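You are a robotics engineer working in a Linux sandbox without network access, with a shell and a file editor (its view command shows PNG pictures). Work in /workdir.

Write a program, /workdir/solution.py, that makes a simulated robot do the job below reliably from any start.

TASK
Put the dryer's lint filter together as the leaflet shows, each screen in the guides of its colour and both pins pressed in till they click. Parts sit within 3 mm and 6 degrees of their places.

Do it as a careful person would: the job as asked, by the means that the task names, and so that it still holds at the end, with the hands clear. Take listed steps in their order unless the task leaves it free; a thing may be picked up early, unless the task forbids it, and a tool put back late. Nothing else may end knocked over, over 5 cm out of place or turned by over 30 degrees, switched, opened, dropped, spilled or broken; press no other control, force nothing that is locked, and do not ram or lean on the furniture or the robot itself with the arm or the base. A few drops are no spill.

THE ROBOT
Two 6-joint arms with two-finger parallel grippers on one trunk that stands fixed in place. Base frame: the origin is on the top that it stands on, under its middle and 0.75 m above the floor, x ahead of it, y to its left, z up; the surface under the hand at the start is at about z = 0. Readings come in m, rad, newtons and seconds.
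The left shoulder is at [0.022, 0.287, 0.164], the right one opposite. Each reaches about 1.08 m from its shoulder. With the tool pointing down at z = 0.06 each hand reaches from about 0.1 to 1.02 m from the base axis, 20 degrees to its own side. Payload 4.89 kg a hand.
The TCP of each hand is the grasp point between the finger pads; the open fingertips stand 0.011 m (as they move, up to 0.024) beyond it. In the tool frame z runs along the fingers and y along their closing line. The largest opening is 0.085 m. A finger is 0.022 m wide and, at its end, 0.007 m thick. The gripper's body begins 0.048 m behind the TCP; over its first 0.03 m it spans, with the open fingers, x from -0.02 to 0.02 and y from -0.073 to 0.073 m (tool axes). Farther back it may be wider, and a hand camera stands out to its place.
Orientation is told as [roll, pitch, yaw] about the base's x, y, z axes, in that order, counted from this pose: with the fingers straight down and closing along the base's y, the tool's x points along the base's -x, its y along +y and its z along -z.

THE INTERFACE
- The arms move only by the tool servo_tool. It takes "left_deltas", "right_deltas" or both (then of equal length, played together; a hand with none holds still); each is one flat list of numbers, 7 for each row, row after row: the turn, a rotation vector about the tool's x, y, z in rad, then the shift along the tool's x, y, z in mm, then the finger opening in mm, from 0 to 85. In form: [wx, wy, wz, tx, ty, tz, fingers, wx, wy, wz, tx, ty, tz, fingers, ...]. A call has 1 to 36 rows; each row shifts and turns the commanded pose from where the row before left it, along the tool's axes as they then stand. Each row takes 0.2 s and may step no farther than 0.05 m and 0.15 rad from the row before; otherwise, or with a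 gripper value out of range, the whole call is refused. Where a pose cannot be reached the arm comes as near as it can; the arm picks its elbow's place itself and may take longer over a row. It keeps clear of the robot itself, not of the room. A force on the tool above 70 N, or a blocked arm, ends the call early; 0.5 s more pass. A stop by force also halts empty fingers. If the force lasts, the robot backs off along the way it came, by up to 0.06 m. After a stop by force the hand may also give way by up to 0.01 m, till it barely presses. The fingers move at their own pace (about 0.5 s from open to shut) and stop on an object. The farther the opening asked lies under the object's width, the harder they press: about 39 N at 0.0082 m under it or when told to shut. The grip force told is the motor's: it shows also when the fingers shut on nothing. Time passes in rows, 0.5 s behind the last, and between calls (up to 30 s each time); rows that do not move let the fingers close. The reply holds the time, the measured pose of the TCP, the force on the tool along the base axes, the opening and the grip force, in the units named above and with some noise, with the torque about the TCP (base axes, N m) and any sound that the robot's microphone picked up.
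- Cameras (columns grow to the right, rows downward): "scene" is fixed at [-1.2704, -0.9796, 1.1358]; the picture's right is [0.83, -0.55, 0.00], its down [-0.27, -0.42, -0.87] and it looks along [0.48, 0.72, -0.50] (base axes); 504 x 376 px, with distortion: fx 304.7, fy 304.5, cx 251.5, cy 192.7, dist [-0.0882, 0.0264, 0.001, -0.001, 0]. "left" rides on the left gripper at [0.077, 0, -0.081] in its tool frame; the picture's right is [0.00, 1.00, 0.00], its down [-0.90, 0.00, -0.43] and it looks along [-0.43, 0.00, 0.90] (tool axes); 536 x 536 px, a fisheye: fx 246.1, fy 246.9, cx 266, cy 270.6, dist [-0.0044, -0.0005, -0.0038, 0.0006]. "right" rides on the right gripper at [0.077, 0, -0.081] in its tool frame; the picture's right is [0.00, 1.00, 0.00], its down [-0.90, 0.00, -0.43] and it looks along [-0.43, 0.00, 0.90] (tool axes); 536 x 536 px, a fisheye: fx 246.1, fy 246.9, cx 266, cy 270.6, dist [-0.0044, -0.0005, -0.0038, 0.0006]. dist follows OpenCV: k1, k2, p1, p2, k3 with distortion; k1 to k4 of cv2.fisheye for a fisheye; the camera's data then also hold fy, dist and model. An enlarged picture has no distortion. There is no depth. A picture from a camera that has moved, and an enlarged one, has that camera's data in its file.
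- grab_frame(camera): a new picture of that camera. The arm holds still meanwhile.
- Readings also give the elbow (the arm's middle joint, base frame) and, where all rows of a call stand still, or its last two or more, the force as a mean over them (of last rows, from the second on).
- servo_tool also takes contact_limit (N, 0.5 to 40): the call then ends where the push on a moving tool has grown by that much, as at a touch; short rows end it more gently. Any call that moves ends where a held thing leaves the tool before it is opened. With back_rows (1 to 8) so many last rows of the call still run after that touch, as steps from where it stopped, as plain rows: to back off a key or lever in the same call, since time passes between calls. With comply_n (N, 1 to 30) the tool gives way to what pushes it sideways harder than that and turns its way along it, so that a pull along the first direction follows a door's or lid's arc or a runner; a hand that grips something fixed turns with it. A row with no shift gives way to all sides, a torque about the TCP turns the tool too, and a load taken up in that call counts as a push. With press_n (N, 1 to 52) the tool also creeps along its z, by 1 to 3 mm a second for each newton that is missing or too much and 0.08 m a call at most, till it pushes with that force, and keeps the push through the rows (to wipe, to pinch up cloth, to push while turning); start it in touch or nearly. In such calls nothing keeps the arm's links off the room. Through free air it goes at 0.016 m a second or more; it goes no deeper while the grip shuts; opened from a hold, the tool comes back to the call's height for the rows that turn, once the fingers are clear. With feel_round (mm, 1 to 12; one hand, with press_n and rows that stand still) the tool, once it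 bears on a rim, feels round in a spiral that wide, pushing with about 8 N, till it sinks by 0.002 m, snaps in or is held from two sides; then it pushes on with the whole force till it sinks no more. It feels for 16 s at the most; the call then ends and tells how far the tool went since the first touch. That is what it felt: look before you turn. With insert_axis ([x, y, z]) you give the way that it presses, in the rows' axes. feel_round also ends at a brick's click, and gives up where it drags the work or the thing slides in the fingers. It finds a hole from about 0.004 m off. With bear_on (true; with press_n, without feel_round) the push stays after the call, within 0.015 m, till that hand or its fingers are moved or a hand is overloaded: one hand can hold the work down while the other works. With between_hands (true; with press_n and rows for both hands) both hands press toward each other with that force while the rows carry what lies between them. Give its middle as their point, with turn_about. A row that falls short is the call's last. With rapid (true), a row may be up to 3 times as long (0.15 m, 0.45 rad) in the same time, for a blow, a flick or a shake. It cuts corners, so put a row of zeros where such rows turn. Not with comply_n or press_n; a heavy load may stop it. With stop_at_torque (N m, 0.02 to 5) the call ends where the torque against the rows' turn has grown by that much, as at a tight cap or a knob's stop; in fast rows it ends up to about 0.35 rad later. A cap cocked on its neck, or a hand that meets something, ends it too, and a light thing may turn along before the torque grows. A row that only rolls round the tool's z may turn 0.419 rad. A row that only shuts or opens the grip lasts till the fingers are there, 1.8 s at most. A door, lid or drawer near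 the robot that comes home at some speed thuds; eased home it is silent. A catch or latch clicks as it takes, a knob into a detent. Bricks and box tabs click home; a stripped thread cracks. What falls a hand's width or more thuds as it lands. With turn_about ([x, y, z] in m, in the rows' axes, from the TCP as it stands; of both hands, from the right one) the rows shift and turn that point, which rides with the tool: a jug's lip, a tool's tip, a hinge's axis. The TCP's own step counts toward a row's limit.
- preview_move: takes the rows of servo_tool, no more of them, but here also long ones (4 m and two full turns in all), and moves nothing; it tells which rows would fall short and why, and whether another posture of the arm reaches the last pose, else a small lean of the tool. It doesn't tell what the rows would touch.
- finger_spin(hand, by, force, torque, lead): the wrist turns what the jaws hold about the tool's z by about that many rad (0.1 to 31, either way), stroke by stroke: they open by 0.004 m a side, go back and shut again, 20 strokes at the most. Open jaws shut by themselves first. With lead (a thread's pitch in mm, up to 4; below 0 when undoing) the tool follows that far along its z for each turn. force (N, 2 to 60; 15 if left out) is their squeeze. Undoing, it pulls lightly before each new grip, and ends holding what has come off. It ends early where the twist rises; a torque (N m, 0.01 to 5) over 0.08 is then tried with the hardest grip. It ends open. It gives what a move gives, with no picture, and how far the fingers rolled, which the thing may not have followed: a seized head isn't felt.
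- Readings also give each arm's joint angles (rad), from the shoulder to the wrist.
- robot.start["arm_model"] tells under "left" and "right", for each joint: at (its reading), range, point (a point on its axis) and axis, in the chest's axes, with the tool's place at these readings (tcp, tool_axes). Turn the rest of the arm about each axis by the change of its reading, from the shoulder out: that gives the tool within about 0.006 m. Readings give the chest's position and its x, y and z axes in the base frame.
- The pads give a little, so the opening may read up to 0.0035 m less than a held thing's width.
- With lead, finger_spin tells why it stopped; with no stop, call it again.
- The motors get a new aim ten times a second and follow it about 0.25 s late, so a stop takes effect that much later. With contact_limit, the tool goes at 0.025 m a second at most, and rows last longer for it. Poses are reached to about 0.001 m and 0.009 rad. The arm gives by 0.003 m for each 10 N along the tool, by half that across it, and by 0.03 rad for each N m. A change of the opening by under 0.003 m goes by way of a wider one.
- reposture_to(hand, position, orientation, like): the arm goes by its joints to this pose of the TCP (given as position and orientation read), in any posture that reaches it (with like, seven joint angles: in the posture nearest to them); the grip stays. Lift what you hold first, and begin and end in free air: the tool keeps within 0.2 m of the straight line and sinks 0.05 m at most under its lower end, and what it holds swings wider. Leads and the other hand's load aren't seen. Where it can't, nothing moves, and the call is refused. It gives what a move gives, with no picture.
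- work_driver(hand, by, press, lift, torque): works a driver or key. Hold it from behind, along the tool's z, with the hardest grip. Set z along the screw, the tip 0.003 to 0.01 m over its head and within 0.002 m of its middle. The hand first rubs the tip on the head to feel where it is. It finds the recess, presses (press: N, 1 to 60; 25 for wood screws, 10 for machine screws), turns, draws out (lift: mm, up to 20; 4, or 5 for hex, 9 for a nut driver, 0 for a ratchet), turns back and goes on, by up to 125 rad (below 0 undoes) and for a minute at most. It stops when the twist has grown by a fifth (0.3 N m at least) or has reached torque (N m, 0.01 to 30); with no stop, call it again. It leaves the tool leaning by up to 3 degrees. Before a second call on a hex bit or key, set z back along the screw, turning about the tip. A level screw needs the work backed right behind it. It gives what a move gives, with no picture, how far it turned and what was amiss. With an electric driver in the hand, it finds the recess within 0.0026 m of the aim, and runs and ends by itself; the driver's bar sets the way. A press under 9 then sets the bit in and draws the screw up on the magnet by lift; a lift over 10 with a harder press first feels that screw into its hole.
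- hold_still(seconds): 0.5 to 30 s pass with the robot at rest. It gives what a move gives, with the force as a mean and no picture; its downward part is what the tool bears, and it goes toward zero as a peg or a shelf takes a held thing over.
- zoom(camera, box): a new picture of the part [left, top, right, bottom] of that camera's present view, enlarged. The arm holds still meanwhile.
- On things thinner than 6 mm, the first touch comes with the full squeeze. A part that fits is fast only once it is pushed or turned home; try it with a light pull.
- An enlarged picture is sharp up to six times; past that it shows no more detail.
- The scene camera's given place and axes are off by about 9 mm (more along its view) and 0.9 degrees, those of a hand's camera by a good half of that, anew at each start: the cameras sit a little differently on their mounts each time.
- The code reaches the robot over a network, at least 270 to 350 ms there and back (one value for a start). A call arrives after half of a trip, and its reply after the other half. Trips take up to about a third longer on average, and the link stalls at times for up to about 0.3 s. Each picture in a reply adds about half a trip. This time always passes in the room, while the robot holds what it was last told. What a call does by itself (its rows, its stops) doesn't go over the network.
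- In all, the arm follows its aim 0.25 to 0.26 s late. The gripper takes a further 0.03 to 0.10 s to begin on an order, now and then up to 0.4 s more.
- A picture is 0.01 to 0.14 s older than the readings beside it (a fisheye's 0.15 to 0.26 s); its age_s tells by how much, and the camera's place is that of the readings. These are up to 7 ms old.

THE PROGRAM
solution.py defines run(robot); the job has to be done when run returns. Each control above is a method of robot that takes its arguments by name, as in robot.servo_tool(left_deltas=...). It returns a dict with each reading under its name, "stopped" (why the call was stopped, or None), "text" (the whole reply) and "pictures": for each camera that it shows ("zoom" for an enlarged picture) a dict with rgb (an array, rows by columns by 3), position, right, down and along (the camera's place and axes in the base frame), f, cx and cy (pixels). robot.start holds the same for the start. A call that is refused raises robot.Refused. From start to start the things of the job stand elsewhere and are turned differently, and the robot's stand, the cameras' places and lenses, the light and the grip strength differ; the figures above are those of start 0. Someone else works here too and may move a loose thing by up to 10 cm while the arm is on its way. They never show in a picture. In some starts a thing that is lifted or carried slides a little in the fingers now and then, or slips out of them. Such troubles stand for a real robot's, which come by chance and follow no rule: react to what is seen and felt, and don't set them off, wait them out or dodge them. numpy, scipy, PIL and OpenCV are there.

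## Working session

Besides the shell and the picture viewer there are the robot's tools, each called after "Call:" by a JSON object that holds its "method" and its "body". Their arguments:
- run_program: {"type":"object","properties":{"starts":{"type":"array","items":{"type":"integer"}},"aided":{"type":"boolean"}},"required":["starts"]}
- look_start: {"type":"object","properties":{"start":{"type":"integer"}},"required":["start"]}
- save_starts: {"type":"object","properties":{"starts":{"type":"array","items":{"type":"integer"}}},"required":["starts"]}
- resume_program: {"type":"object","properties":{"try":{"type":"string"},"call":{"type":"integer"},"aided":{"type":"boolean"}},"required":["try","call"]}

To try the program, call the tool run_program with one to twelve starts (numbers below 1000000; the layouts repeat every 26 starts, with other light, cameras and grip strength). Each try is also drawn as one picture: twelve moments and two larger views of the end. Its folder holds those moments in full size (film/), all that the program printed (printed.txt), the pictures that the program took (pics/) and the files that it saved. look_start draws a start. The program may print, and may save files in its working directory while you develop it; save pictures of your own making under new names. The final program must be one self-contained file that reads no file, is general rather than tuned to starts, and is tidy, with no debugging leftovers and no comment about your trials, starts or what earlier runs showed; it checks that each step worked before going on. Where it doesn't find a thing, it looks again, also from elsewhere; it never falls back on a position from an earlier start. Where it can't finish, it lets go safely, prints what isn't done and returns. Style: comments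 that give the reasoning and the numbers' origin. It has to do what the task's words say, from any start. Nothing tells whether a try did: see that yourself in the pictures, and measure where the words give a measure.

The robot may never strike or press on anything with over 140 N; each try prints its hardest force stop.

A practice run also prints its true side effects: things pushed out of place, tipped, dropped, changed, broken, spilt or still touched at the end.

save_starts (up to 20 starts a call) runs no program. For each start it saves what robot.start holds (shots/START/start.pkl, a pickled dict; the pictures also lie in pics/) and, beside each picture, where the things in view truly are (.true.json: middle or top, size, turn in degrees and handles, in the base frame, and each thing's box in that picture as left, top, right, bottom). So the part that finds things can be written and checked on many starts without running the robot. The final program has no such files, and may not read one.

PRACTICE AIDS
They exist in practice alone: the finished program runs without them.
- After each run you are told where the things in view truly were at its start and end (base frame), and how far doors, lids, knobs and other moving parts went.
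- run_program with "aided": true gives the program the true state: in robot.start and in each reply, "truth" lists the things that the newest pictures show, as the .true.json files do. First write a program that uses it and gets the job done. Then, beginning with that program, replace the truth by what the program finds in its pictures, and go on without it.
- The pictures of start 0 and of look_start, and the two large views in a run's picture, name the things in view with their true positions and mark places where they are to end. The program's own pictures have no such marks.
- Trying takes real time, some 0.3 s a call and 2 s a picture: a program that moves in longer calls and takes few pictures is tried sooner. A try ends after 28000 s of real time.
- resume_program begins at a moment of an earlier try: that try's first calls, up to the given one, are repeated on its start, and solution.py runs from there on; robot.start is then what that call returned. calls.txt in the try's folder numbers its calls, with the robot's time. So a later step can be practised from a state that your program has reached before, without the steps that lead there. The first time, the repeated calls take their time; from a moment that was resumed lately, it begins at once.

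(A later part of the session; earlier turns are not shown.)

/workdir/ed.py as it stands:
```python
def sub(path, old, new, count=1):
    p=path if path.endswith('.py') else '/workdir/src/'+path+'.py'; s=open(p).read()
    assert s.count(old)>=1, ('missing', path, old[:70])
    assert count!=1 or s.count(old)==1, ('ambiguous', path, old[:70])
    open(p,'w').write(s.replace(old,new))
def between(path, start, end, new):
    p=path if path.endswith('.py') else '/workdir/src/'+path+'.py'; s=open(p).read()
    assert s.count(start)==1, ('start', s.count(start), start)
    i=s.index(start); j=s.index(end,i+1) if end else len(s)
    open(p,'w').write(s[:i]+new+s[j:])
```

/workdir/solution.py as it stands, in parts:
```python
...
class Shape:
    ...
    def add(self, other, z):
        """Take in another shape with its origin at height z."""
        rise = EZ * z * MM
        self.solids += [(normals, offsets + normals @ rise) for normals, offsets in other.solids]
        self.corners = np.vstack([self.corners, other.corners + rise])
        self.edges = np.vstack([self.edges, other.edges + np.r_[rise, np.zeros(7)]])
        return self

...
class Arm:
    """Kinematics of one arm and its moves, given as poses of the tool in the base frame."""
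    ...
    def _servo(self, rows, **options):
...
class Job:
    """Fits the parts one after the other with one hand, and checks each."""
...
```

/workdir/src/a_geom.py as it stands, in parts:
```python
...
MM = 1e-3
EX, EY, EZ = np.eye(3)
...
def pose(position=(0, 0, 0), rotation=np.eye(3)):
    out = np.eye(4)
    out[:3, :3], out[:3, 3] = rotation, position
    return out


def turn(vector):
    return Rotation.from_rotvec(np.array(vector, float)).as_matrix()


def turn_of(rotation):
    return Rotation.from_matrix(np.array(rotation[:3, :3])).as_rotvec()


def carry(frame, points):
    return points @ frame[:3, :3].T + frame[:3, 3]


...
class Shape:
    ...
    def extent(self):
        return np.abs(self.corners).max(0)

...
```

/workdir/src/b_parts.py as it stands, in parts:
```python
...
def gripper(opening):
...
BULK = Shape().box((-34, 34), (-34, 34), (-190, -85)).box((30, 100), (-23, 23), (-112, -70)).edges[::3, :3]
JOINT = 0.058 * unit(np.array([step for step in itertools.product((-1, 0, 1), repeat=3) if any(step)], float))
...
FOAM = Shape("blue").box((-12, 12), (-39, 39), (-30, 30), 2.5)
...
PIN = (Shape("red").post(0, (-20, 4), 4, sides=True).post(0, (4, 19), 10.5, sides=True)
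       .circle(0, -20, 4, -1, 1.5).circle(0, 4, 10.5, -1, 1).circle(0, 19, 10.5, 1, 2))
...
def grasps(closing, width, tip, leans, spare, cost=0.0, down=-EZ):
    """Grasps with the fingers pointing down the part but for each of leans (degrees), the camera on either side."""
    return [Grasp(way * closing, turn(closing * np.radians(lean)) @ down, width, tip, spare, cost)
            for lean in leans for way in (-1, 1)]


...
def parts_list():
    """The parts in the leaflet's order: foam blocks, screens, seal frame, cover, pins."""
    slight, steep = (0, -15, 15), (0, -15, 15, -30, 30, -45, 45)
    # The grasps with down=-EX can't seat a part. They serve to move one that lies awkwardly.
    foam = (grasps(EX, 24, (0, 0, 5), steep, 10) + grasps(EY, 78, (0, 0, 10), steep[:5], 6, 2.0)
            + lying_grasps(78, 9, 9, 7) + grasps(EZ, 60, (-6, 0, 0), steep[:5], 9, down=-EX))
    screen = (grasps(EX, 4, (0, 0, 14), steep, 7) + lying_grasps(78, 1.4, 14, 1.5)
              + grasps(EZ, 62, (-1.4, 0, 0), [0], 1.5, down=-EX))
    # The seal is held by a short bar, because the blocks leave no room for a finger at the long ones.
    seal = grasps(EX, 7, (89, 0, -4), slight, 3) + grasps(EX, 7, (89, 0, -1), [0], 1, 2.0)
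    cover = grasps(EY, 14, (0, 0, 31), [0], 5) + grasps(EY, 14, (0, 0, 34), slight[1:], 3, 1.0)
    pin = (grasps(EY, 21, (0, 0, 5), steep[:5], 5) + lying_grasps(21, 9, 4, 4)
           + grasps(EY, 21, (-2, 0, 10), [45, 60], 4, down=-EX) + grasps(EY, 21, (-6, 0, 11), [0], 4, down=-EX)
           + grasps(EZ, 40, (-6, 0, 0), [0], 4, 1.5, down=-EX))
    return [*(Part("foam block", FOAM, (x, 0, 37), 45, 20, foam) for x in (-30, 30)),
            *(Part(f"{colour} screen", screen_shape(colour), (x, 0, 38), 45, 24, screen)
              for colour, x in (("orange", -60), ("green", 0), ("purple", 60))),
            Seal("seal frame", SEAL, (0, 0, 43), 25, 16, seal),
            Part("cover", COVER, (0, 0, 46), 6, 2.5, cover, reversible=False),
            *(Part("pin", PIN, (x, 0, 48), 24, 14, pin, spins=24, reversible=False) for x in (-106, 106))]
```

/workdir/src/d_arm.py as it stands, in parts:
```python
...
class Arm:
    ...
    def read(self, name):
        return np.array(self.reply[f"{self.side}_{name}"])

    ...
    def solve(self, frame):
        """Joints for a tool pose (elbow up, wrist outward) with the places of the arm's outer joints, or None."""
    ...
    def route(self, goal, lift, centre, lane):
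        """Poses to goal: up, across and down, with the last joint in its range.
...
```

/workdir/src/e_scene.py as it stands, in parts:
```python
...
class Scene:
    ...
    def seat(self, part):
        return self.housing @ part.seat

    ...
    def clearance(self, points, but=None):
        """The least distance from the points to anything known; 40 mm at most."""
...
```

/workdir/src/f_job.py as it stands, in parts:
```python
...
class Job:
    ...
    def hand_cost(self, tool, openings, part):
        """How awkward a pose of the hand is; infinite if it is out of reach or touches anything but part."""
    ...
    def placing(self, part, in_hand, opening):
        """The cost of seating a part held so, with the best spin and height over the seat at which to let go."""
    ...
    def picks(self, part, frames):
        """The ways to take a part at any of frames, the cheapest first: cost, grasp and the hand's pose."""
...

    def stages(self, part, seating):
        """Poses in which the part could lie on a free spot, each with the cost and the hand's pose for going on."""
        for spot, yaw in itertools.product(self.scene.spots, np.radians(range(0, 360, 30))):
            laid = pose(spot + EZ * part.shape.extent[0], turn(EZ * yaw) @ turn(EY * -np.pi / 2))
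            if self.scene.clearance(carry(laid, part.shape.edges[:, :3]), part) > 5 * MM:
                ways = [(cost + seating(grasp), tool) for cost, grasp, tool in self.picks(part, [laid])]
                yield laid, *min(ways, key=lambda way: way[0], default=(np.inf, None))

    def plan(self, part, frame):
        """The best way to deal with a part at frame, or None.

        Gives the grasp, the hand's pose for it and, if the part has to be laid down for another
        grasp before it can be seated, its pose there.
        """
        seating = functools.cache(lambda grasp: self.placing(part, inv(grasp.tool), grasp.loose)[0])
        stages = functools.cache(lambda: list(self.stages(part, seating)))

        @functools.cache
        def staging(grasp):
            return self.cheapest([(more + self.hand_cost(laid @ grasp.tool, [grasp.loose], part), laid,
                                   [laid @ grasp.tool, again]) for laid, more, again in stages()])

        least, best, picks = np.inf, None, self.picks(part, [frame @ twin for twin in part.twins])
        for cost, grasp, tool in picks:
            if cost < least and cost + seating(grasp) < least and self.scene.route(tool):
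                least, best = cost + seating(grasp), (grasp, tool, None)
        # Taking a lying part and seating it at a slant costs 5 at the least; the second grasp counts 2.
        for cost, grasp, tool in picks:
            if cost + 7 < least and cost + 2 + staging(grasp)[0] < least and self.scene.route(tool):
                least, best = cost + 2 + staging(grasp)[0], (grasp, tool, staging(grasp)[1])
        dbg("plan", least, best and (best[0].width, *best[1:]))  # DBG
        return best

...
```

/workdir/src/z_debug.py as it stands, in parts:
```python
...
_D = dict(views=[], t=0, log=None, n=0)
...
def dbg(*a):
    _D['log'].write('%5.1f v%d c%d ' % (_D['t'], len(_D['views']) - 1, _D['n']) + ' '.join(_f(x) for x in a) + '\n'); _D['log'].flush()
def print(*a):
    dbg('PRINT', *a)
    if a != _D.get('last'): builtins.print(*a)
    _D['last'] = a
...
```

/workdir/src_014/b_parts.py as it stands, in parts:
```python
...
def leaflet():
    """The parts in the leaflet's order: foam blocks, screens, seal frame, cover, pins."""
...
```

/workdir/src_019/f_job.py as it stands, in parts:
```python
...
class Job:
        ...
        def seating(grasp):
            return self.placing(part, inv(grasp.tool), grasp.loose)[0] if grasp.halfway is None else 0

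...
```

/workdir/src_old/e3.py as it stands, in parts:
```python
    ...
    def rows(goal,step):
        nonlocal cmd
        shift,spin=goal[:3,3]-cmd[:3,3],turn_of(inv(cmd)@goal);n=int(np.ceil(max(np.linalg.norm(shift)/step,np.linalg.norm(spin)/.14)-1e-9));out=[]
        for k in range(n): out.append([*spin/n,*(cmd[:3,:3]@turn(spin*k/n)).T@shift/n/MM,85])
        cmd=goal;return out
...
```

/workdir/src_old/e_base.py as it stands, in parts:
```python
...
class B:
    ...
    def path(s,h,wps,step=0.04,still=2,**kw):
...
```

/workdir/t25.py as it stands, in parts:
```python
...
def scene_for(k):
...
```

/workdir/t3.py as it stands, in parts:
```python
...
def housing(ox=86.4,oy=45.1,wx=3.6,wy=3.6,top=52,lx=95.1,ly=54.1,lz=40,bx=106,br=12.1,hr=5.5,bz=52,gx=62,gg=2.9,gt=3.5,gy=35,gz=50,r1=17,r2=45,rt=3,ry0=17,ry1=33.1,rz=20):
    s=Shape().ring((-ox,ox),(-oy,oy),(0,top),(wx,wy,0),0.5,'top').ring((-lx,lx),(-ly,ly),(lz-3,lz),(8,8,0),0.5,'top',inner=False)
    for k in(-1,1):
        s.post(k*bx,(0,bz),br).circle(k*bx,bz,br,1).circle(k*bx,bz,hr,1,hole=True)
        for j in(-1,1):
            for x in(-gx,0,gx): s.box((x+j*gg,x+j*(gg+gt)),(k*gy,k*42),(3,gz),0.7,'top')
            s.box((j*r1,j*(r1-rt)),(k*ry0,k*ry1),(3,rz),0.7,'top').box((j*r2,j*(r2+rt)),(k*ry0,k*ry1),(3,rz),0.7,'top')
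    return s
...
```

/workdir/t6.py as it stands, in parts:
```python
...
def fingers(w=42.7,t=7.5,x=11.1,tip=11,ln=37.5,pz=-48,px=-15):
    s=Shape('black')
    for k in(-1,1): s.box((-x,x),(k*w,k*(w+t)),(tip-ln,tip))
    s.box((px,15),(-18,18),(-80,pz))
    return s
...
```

```bash
cd /workdir && cat > /tmp/e.py <<'E'
from ed import *
f='f_job'
between(f,"    def stages(","    def plan(",'''    def stages(self, part, seating):
        """Poses in which the part could rest on a free spot, each with the cost and the hand's pose for going on."""
        # Any part can lie. A block stands well, a pin barely and a screen not at all.
        rests = [(pose(EZ * part.shape.extent[0], turn(EY * -np.pi / 2)), 0)]
        if part.shape in (FOAM, PIN):
            rests.append((pose(EZ * part.shape.extent[2]), 10 if part.shape is PIN else 4))
        for spot, (rest, doubt), yaw in itertools.product(self.scene.spots, rests, np.radians(range(0, 360, 30))):
            laid = pose(spot, turn(EZ * yaw)) @ rest
            if self.scene.clearance(carry(laid, part.shape.edges[:, :3]), part) > 5 * MM:
                ways = [(doubt + cost + seating(grasp), tool) for cost, grasp, tool in self.picks(part, [laid])]
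                yield laid, *min(ways, key=lambda way: way[0], default=(np.inf, None))

''')
sub(f,'''        # Taking a lying part and seating it at a slant costs 5 at the least; the second grasp counts 2.
        for cost, grasp, tool in picks:
            if cost + 7 < least and cost + 2 + staging(grasp)[0] < least and self.scene.route(tool):
                least, best = cost + 2 + staging(grasp)[0], (grasp, tool, staging(grasp)[1])
''','''        # Setting the part down counts 4, and going on from there costs at least as much again.
        for cost, grasp, tool in picks:
            if cost + 8 < least and cost + 4 + staging(grasp)[0] < least and self.scene.route(tool):
                least, best = cost + 4 + staging(grasp)[0], (grasp, tool, staging(grasp)[1])
''')
E
python3 -c "import sys; sys.path.insert(0,'.'); exec(open('/tmp/e.py').read())"; cat > t26.py <<'E'
from t25 import *
for k in range(26):
    job,sc,tro=scene_for(k); o=[]
    for n in (0,1,2,3,4,7,8):
        for q in sc.parts[:n]: q.frame,q.placed=sc.seat(q),True
        p=sc.parts[n]; best={}
        for g in p.grasps:
            lean=round(np.degrees(np.arccos(-g.tool[2,2])))
            if g.cost==3: best[lean]=min(best.get(lean,np.inf),job.placing(p,inv(g.tool),g.loose)[0])
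        o.append(','.join('-' if v==np.inf else f'{v:.0f}' for v in best.values()))
    print(k,sc.housing[:2,3],'%4.0f'%np.degrees(turn_of(sc.housing)[2]),' | '.join(o))
E
python3 t26.py
```

```text
0 [0.19 0.02]  -55 2,3,3,4,5 | 2,3,3,4,5 | 2,2,3,3,4 | 2,2,3,3,4 | 2,2,3,3,4 | 2,2,2,3,4 | 2,2,2,2,3
1 [0.32 0.03] -112 2,3,3,4,5 | 2,3,3,4,5 | 2,2,3,3,5 | 2,2,3,3,4 | 2,2,3,4,5 | 2,2,3,6,13 | 2,2,2,-,-
2 [ 0.23 -0.02]  167 2,3,3,4,5 | 2,3,3,4,5 | 2,2,3,4,- | 2,2,3,3,4 | 2,2,3,4,5 | 2,2,2,-,- | 3,4,-,-,-
3 [ 0.23 -0.03]  -14 2,3,3,4,5 | 2,3,3,4,5 | 2,2,3,4,5 | 2,2,3,3,4 | 2,2,3,4,- | 3,4,-,-,- | 2,2,2,5,-
4 [ 0.27 -0.  ]   -7 2,3,3,4,5 | 2,3,3,5,- | 2,2,3,4,5 | 2,2,3,3,- | 2,2,3,4,- | 2,3,3,-,- | 2,2,4,-,-
5 [0.22 0.01]   49 2,3,3,4,5 | 2,3,3,4,5 | 2,2,3,4,5 | 2,2,3,3,4 | 2,2,3,3,4 | 2,2,3,-,- | 2,2,2,2,3
6 [0.29 0.02]  -90 2,3,3,4,5 | 2,3,3,4,5 | 2,2,3,3,5 | 2,2,3,3,4 | 2,2,3,4,5 | 2,2,2,4,6 | 2,2,2,2,3
7 [ 0.22 -0.06]  161 2,3,3,4,5 | 2,3,3,4,5 | 2,2,3,3,6 | 2,2,3,3,4 | 2,2,3,4,5 | 2,2,2,4,- | 3,4,-,-,-
8 [0.18 0.02]  115 2,3,3,4,5 | 2,3,3,4,5 | 2,2,3,3,4 | 2,2,3,3,4 | 2,2,3,3,4 | 2,2,2,2,3 | 2,2,2,2,3
9 [ 0.23 -0.04]  -50 2,3,3,4,5 | 2,3,3,4,5 | 2,2,3,3,4 | 2,2,3,3,4 | 2,2,3,3,4 | 2,2,2,2,3 | 2,2,2,2,3
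10 [0.26 0.  ]   38 2,3,3,4,5 | 2,3,3,4,6 | 2,2,3,4,5 | 2,2,3,3,4 | 2,2,3,4,- | 2,2,2,2,3 | 2,2,2,4,-
11 [0.28 0.01]  -92 2,3,3,4,5 | 2,3,3,4,5 | 2,2,3,3,4 | 2,2,3,3,4 | 2,2,3,4,5 | 2,2,2,4,7 | 2,2,2,2,3
12 [ 0.31 -0.03] -172 2,3,3,4,6 | 2,3,3,4,6 | 2,2,3,4,6 | 2,2,3,3,5 | 2,2,3,4,5 | 2,4,-,-,- | 2,2,2,2,4
13 [0.29 0.01]  -95 2,3,3,4,5 | 2,3,3,4,5 | 2,2,3,3,4 | 2,2,3,3,4 | 2,2,3,4,5 | 2,2,2,3,4 | 2,2,2,2,3
14 [0.28 0.02]  136 2,3,3,4,5 | 2,3,3,4,5 | 2,2,3,3,5 | 2,2,3,3,4 | 2,2,3,3,4 | 2,2,2,3,6 | 2,2,2,2,3
15 [0.27 0.01]  -97 2,3,3,4,5 | 2,3,3,4,5 | 2,2,3,3,4 | 2,2,3,3,4 | 2,2,3,4,5 | 2,2,2,2,3 | 2,2,2,-,-
16 [0.29 0.02]  -85 2,3,3,4,5 | 2,3,3,4,5 | 2,2,3,3,4 | 2,2,3,3,4 | 2,2,3,3,5 | 2,2,2,3,4 | 2,2,2,2,3
17 [0.29 0.03]  -91 2,3,3,4,5 | 2,3,3,4,5 | 2,2,3,4,5 | 2,2,3,3,4 | 2,2,3,3,5 | 2,2,3,9,16 | 2,2,2,2,3
18 [0.29 0.02]  -90 2,3,3,4,5 | 2,3,3,4,5 | 2,2,3,4,5 | 2,2,3,3,4 | 2,2,3,4,5 | 2,2,2,6,11 | 2,2,2,2,3
19 [ 0.24 -0.02] -166 2,3,3,4,6 | 2,3,3,4,5 | 2,2,3,4,6 | 2,2,3,4,6 | 2,2,3,4,5 | 2,3,4,-,- | 2,3,-,-,-
20 [ 0.31 -0.04]   -1 2,3,3,4,6 | 2,3,3,4,5 | 2,2,3,4,5 | 2,2,3,3,5 | 2,2,3,4,5 | 2,2,2,4,4 | 2,-,-,-,-
21 [0.32 0.03] -149 2,3,3,5,- | 2,3,3,4,- | 2,2,3,5,- | 2,2,3,4,6 | 2,2,3,4,5 | 2,2,3,-,- | 2,2,2,3,4
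22 [ 0.28 -0.07]  -10 2,3,3,4,5 | 2,3,3,4,6 | 2,2,3,4,5 | 2,2,3,3,5 | 2,2,3,4,5 | 2,2,3,-,- | 2,2,4,-,-
23 [ 0.21 -0.04]    4 2,3,3,4,5 | 2,3,3,4,5 | 2,2,3,4,5 | 2,2,3,3,4 | 2,2,3,3,5 | 3,4,-,-,- | 2,2,2,-,-
24 [ 0.28 -0.38]  -49 2,3,3,4,5 | 2,3,3,4,6 | 2,2,3,4,5 | 2,2,3,3,5 | 2,2,3,5,9 | 2,2,2,2,3 | 2,2,3,10,18
25 [0.27 0.02]  -98 2,3,3,4,5 | 2,3,3,4,5 | 2,2,3,3,5 | 2,2,3,3,4 | 2,2,3,4,5 | 2,2,2,4,7 | 2,2,2,-,-
```

```bash
cd /workdir && sed -i 's/(-2, 0, 10), \[45, 60\]/(-2, 0, 10), [30, 45, 65]/' src/b_parts.py && (python3 t25.py pin; python3 t25.py pin 1;python3 t25.py pin 2; python3 t25.py foam 1) & (cd /workdir; sleep 1; python3 t25.py head; python3 t25.py head 1; python3 t25.py screen 1); wait
```

```text
pin 0:8 1:8S/6s 2:8S 3:7 4:14S 5:7 6:11S/6s 7:21S/7s 8:8 9:7 10:8S/7s 11:9S/6s 12:inf[0.29,-0.11 cl 13]/6s 13:8S/6s 14:6 15:9S/6s 16:5 17:7 18:8S/7s 19:9S/7s 20:4 21:8 23:8S/7s 24:7 25:8S/7s
twice! 22.958110817638847 11.293489332851246
head 0:11S/7s 1:11S 2:11S 3:12S/7s 4:14S/7s 5:12S/6s 6:inf[0.32,0.15 cl 9] 7:inf[0.19,0.08 cl 40]/6s 8:11S/5s 9:12S/6s 10:15S/7s 11:11S/7s 12:inf[0.41,-0.05 cl 0] 13:11S/7s 14:11S/7s 15:11S/6s 16:11S/7s 17:12S/7s 18:19S/8s 19:12S/7s 20:12S/7s 21:11S/8s 23:11S/7s 24:23S 25:11S/6s
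pin 0:7 1:8S/7s 2:8S/6s 3:9S/7s 4:7 5:8(trolley 15)/7s 6:8S/7s 7:25S(trolley 7)/7s 8:6 9:4 10:inf[0.45,0.00 cl 0] 11:4 12:inf[0.23,-0.11 cl 5]/6s 13:8S/6s 14:6 15:8S/6s 16:8S/6s 17:8 18:8S/6s 19:11S/7s 20:4 21:7 23:4 24:9S 25:10S/6s
pin 0:6 1:11S/7s 2:10S/6s 3:8 4:11S/7s 5:9S/6s 6:inf[0.22,0.00 cl 2] 7:22S/8s 8:4 9:7 10:inf[0.33,-0.03 cl 10] 11:4 12:18S/8s 13:8 14:4 15:8S/6s 16:7 17:9S/7s 18:8S/7s 19:9S/6s 20:4 21:8S/7s 23:8 24:12S 25:9S/6s
twice! 23.241819310930943 11.293489332851246
head 0:11S/6s 1:11S/6s 2:20S/6s 3:11S/8s 4:14S/7s 5:12S/7s 6:12S/7s 7:inf[0.32,0.13 cl 40]/7s 8:11S/5s 9:12S/6s 10:17S/6s 11:11S/8s 12:inf[0.23,-0.11 cl 11]/7s 13:11S/7s 14:11S/7s 15:11S/7s 16:11S/7s 17:11S/7s 18:13S/7s 19:12S/6s 20:12S 21:11S/5s 23:11S/6s 24:23S 25:11S/5s
screen 0:9 1:17S 2:9 3:17S 4:10 5:8 6:8 7:13(trolley 12) 8:8 9:8 10:55(trolley 0) 11:11S 12:13 13:11 14:9 15:10 16:10 17:10 18:inf[0.33,0.19 cl 1] 19:12S 20:10 21:10 22:8 23:8 24:15S 25:9
foam 0:9 1:10/5s 2:10 3:9 4:12S 5:10 6:8 7:10 8:10 9:9 10:10 11:13S 12:12 13:15S 14:9 15:13S 16:10 17:12S 18:8 19:9 20:11S 21:10 22:9 23:8 24:9 25:13S
```

```bash
cd /workdir && cat > t26.py <<'E'
from t25 import *
for k in (7,12,24):
    job,sc,tro=scene_for(k); print(k,np.array(sc.spots)[:,:2].tolist())
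job,sc,tro=scene_for(11); p=sc.parts[7]
for q in sc.parts[:7]: q.frame,q.placed=sc.seat(q),True
sc.parts[8].frame=None; sc.housing=pose([.26,0,0],turn(EZ*-.8))
rnd=np.random.default_rng(0); st=collections.defaultdict(list)
for i in range(400):
    head=i%4==0
    c=carry(sc.housing,rnd.uniform(-1,1,3)*[.16,.1,0]); c[2]=.02 if head else .0105
    F=pose(c,turn(EZ*rnd.uniform(0,6.3))@turn(EY*-np.pi*(1 if head else .5)))
    cl=sc.clearance(carry(F,p.shape.edges[:,:3]),p)
    if cl>0 and np.any(np.abs(carry(inv(sc.housing),c))[:2]>[.084,.044]):
        st[head,int(cl/.008)*8].append(bool(job.picks(p,[F@t for t in p.twins])))
for k in sorted(st): print(k,sum(st[k]),len(st[k]))
E
python3 t26.py
```

```text
7 [[0.169, 0.292], [0.202, 0.194], [0.391, -0.304], [0.185, 0.105], [0.446, 0.239]]
12 [[0.088, 0.158], [0.264, 0.298], [0.382, -0.32], [0.14, -0.097], [0.143, -0.017]]
24 [[0.026, -0.256], [0.09, -0.077], [0.391, -0.654], [0.449, -0.061]]
(False, 0) 11 23
(False, 8) 31 40
(False, 16) 47 47
(False, 24) 26 26
(False, 32) 17 17
(False, 40) 12 12
(True, 0) 11 14
(True, 8) 10 10
(True, 16) 19 19
(True, 24) 10 10
(True, 32) 8 8
(True, 40) 5 5
```

```bash
cd /workdir && cat > t26.py <<'E'
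from t25 import *
job,sc,tro=scene_for(7); p=sc.parts[8]
for q in sc.parts[:8]: q.frame,q.placed=sc.seat(q),True
seating=functools.cache(lambda g:job.placing(p,inv(g.tool),g.loose)[0])
print(sc.leaflet[:3,3], sc.housing[:3,3])
S=list(job.stages(p,seating))
for i in range(0,len(S),12): print(S[i][0][:3,3],' '.join('%.0f'%s[1] for s in S[i:i+12]))
for g in p.grasps[20:26:2]:
    for i in range(0,len(S),24): print('  lay',' '.join('%.0f'%job.hand_cost(s[0]@g.tool,[g.loose],p) for s in S[i:i+12]))
E
python3 t26.py; grep -A14 '^== 7' lay.txt | cut -c1-100 | grep 'leaflet\|trolley \[\|board'
```

```text
[ 0.46 -0.03  0.  ] [ 0.22 -0.06  0.  ]
[0.17 0.29 0.01] inf inf inf inf inf inf inf inf inf inf inf inf
[0.17 0.29 0.02] 14 14 13 13 13 14 14 14 13 13 13 14
[0.2  0.19 0.01] inf inf inf inf inf inf inf inf inf inf inf inf
[0.2  0.19 0.02] 11 11 11 11 11 11 11 11 11 11 11 11
[ 0.39 -0.3   0.02] inf inf inf inf inf inf inf inf inf inf inf inf
[ 0.39 -0.3   0.03] 11 11 11 11 11 11 11 11 11 11 11 11
[0.18 0.1  0.01] inf inf inf inf inf inf inf inf inf inf inf inf
[0.18 0.1  0.02] 11 11 11 11 11 11 11 11 11 11 11 11
[0.45 0.24 0.01] inf inf inf inf inf inf inf inf inf inf inf inf
[0.45 0.24 0.02] 14 13 12 12 15 14 14 13 12 12 15 14
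  lay 5 20 inf 52 37 15 4 3 1 1 1 3
  lay 1 2 inf 7 4 1 1 1 1 1 1 1
  lay inf inf 2 1 1 1 inf inf inf 2 5 9
  lay 1 1 inf 2 1 1 1 2 inf inf inf 1
  lay inf inf inf 42 26 7 3 2 1 3 inf inf
  lay inf inf inf inf inf inf inf inf inf inf inf inf
  lay inf inf inf inf inf inf inf inf inf inf inf inf
  lay inf inf inf inf inf inf inf inf inf inf inf inf
  lay inf inf inf inf inf inf inf inf inf inf inf inf
  lay inf inf inf inf inf inf inf inf inf inf inf inf
  lay inf inf inf inf inf inf inf inf inf inf inf inf
  lay inf inf inf inf inf inf inf inf inf inf inf inf
  lay inf inf inf inf inf inf inf inf inf inf inf inf
  lay inf inf inf inf inf inf inf inf inf inf inf inf
  lay inf inf inf inf inf inf inf inf inf inf inf inf
   cream trolley [0.488, 0.475, 0.382] [0.235, 0.376, 0.684] -90.0  [0.04, 0.724] 
   lint filter fittings board [0.325, -0.304, 0.01] [0.246, 0.25, 0.02] -90.0  [0.0, 0.02] 
   lint filter leaflet [0.56, -0.032, 0.133] [0.42, 0.193, 0.265] -90.0  [0.0, 0.265] 
   lint filter parts board [0.31, 0.203, 0.017] [0.17, 0.22, 0.034] -90.0  [0.0, 0.034] 
```

```bash
cd /workdir && cat >> t26.py <<'E'
print()
for g in (p.grasps[22],p.grasps[12]):
  for s in S[24:36:2]:
    tool=s[0]@g.tool; so=job.arm.solve(tool); fingers=carry(tool,gripper(g.loose).edges[:,:3])
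    if so:
        bulk=np.vstack([carry(tool,BULK),(so[1][:,None]+JOINT).reshape(-1,3)])
        print(tool[:3,2],'%.4f %.4f %.4f %.4f'%(fingers[:,2].min(),sc.clearance(fingers,p),sc.clearance(bulk,p),bulk[:,2].min()),job.hand_cost(tool,[g.loose],p),seating(g))
E
python3 t26.py | tail -12
```

```text
  lay inf inf inf inf inf inf inf inf inf inf inf inf

[-0.71  0.   -0.71] 0.0009 0.0400 0.0400 0.0046 inf inf
[ 0.35 -0.61 -0.71] 0.0009 0.0400 0.0400 0.0046 inf inf
[ 0.71 -0.   -0.71] 0.0009 0.0400 0.0201 0.0046 inf inf
[ 0.35  0.61 -0.71] 0.0009 0.0400 -0.0066 0.0046 inf inf
[-0.35  0.61 -0.71] 0.0009 0.0400 0.0175 0.0046 inf inf
[ 0.82  0.   -0.57] 0.0017 0.0400 0.0114 0.0454 2.791475383249682 inf
[-0.41  0.71 -0.57] 0.0017 0.0400 -0.0007 0.0454 inf inf
[-0.82  0.   -0.57] 0.0017 0.0400 0.0400 0.0454 1.4408966328953214 inf
[-0.41 -0.71 -0.57] 0.0017 0.0400 0.0400 0.0454 43.2691940809759 inf
[ 0.41 -0.71 -0.57] 0.0017 0.0400 0.0400 0.0454 31.230896632895313 inf
```

```bash
cd /workdir && cat > /tmp/e.py <<'E'
from ed import *
f='f_job'
sub(f,'''                ways = [(doubt + cost + seating(grasp), tool) for cost, grasp, tool in self.picks(part, [laid])]
''','''                # A grasp that can't seat it may still bring it to a further stage, at a high cost.
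                ways = [(doubt + cost + min(seating(grasp), 25), tool) for cost, grasp, tool in self.picks(part, [laid])]
''')
s=open('src/z_debug.py').read()
s+='''
DROPS = ()
_take = Job.take; _servo = Arm._servo; _fit = Job.fit
def _tk(self, part, grasp, tool):
    _take(self, part, grasp, tool)
    k = self.scene.parts.index(part)
    if k in DROPS and k not in _D.setdefault('dropped', set()):
        _D['dropped'].add(k); _D['drop'] = (np.random.default_rng(int(abs(tool[0, 3]) * 1e7)).uniform(0, 0.75) ** 1.5, grasp.width / MM + 6)
def _sv(self, rows, **o):
    if _D.get('drop') and len(rows) > 5:
        share, width = _D.pop('drop'); k = int(share * len(rows)); rows = [list(r) for r in rows[:k + 5]] + [[0] * 6 + [self.asked / MM]] * 3
        for r in rows[k:k + 3]: r[6] = min(85, width)
        _servo(self, rows, **o); dbg('DROP', _D['scene'].held.name, k, share, self.tool, self.opening); return 'test drop'
    return _servo(self, rows, **o)
def _ft(self, part):
    n = _D.setdefault('tries', {}); n[part] = n.get(part, 0) + 1
    if DROPS and n[part] > 6:
        print('SKIPPED', part.name); part.frame, part.placed = self.scene.seat(part), True; return
    return _fit(self, part)
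Job.take = _tk; Arm._servo = _sv; Job.fit = _ft
'''
open('src/z_debug.py','w').write(s)
E
python3 -c "import sys; sys.path.insert(0,'.'); exec(open('/tmp/e.py').read())"; ./build.sh && sed -i 's/^DROPS = ()/DROPS = range(9)/' solution.py
```

```text
1786 solution.py
```

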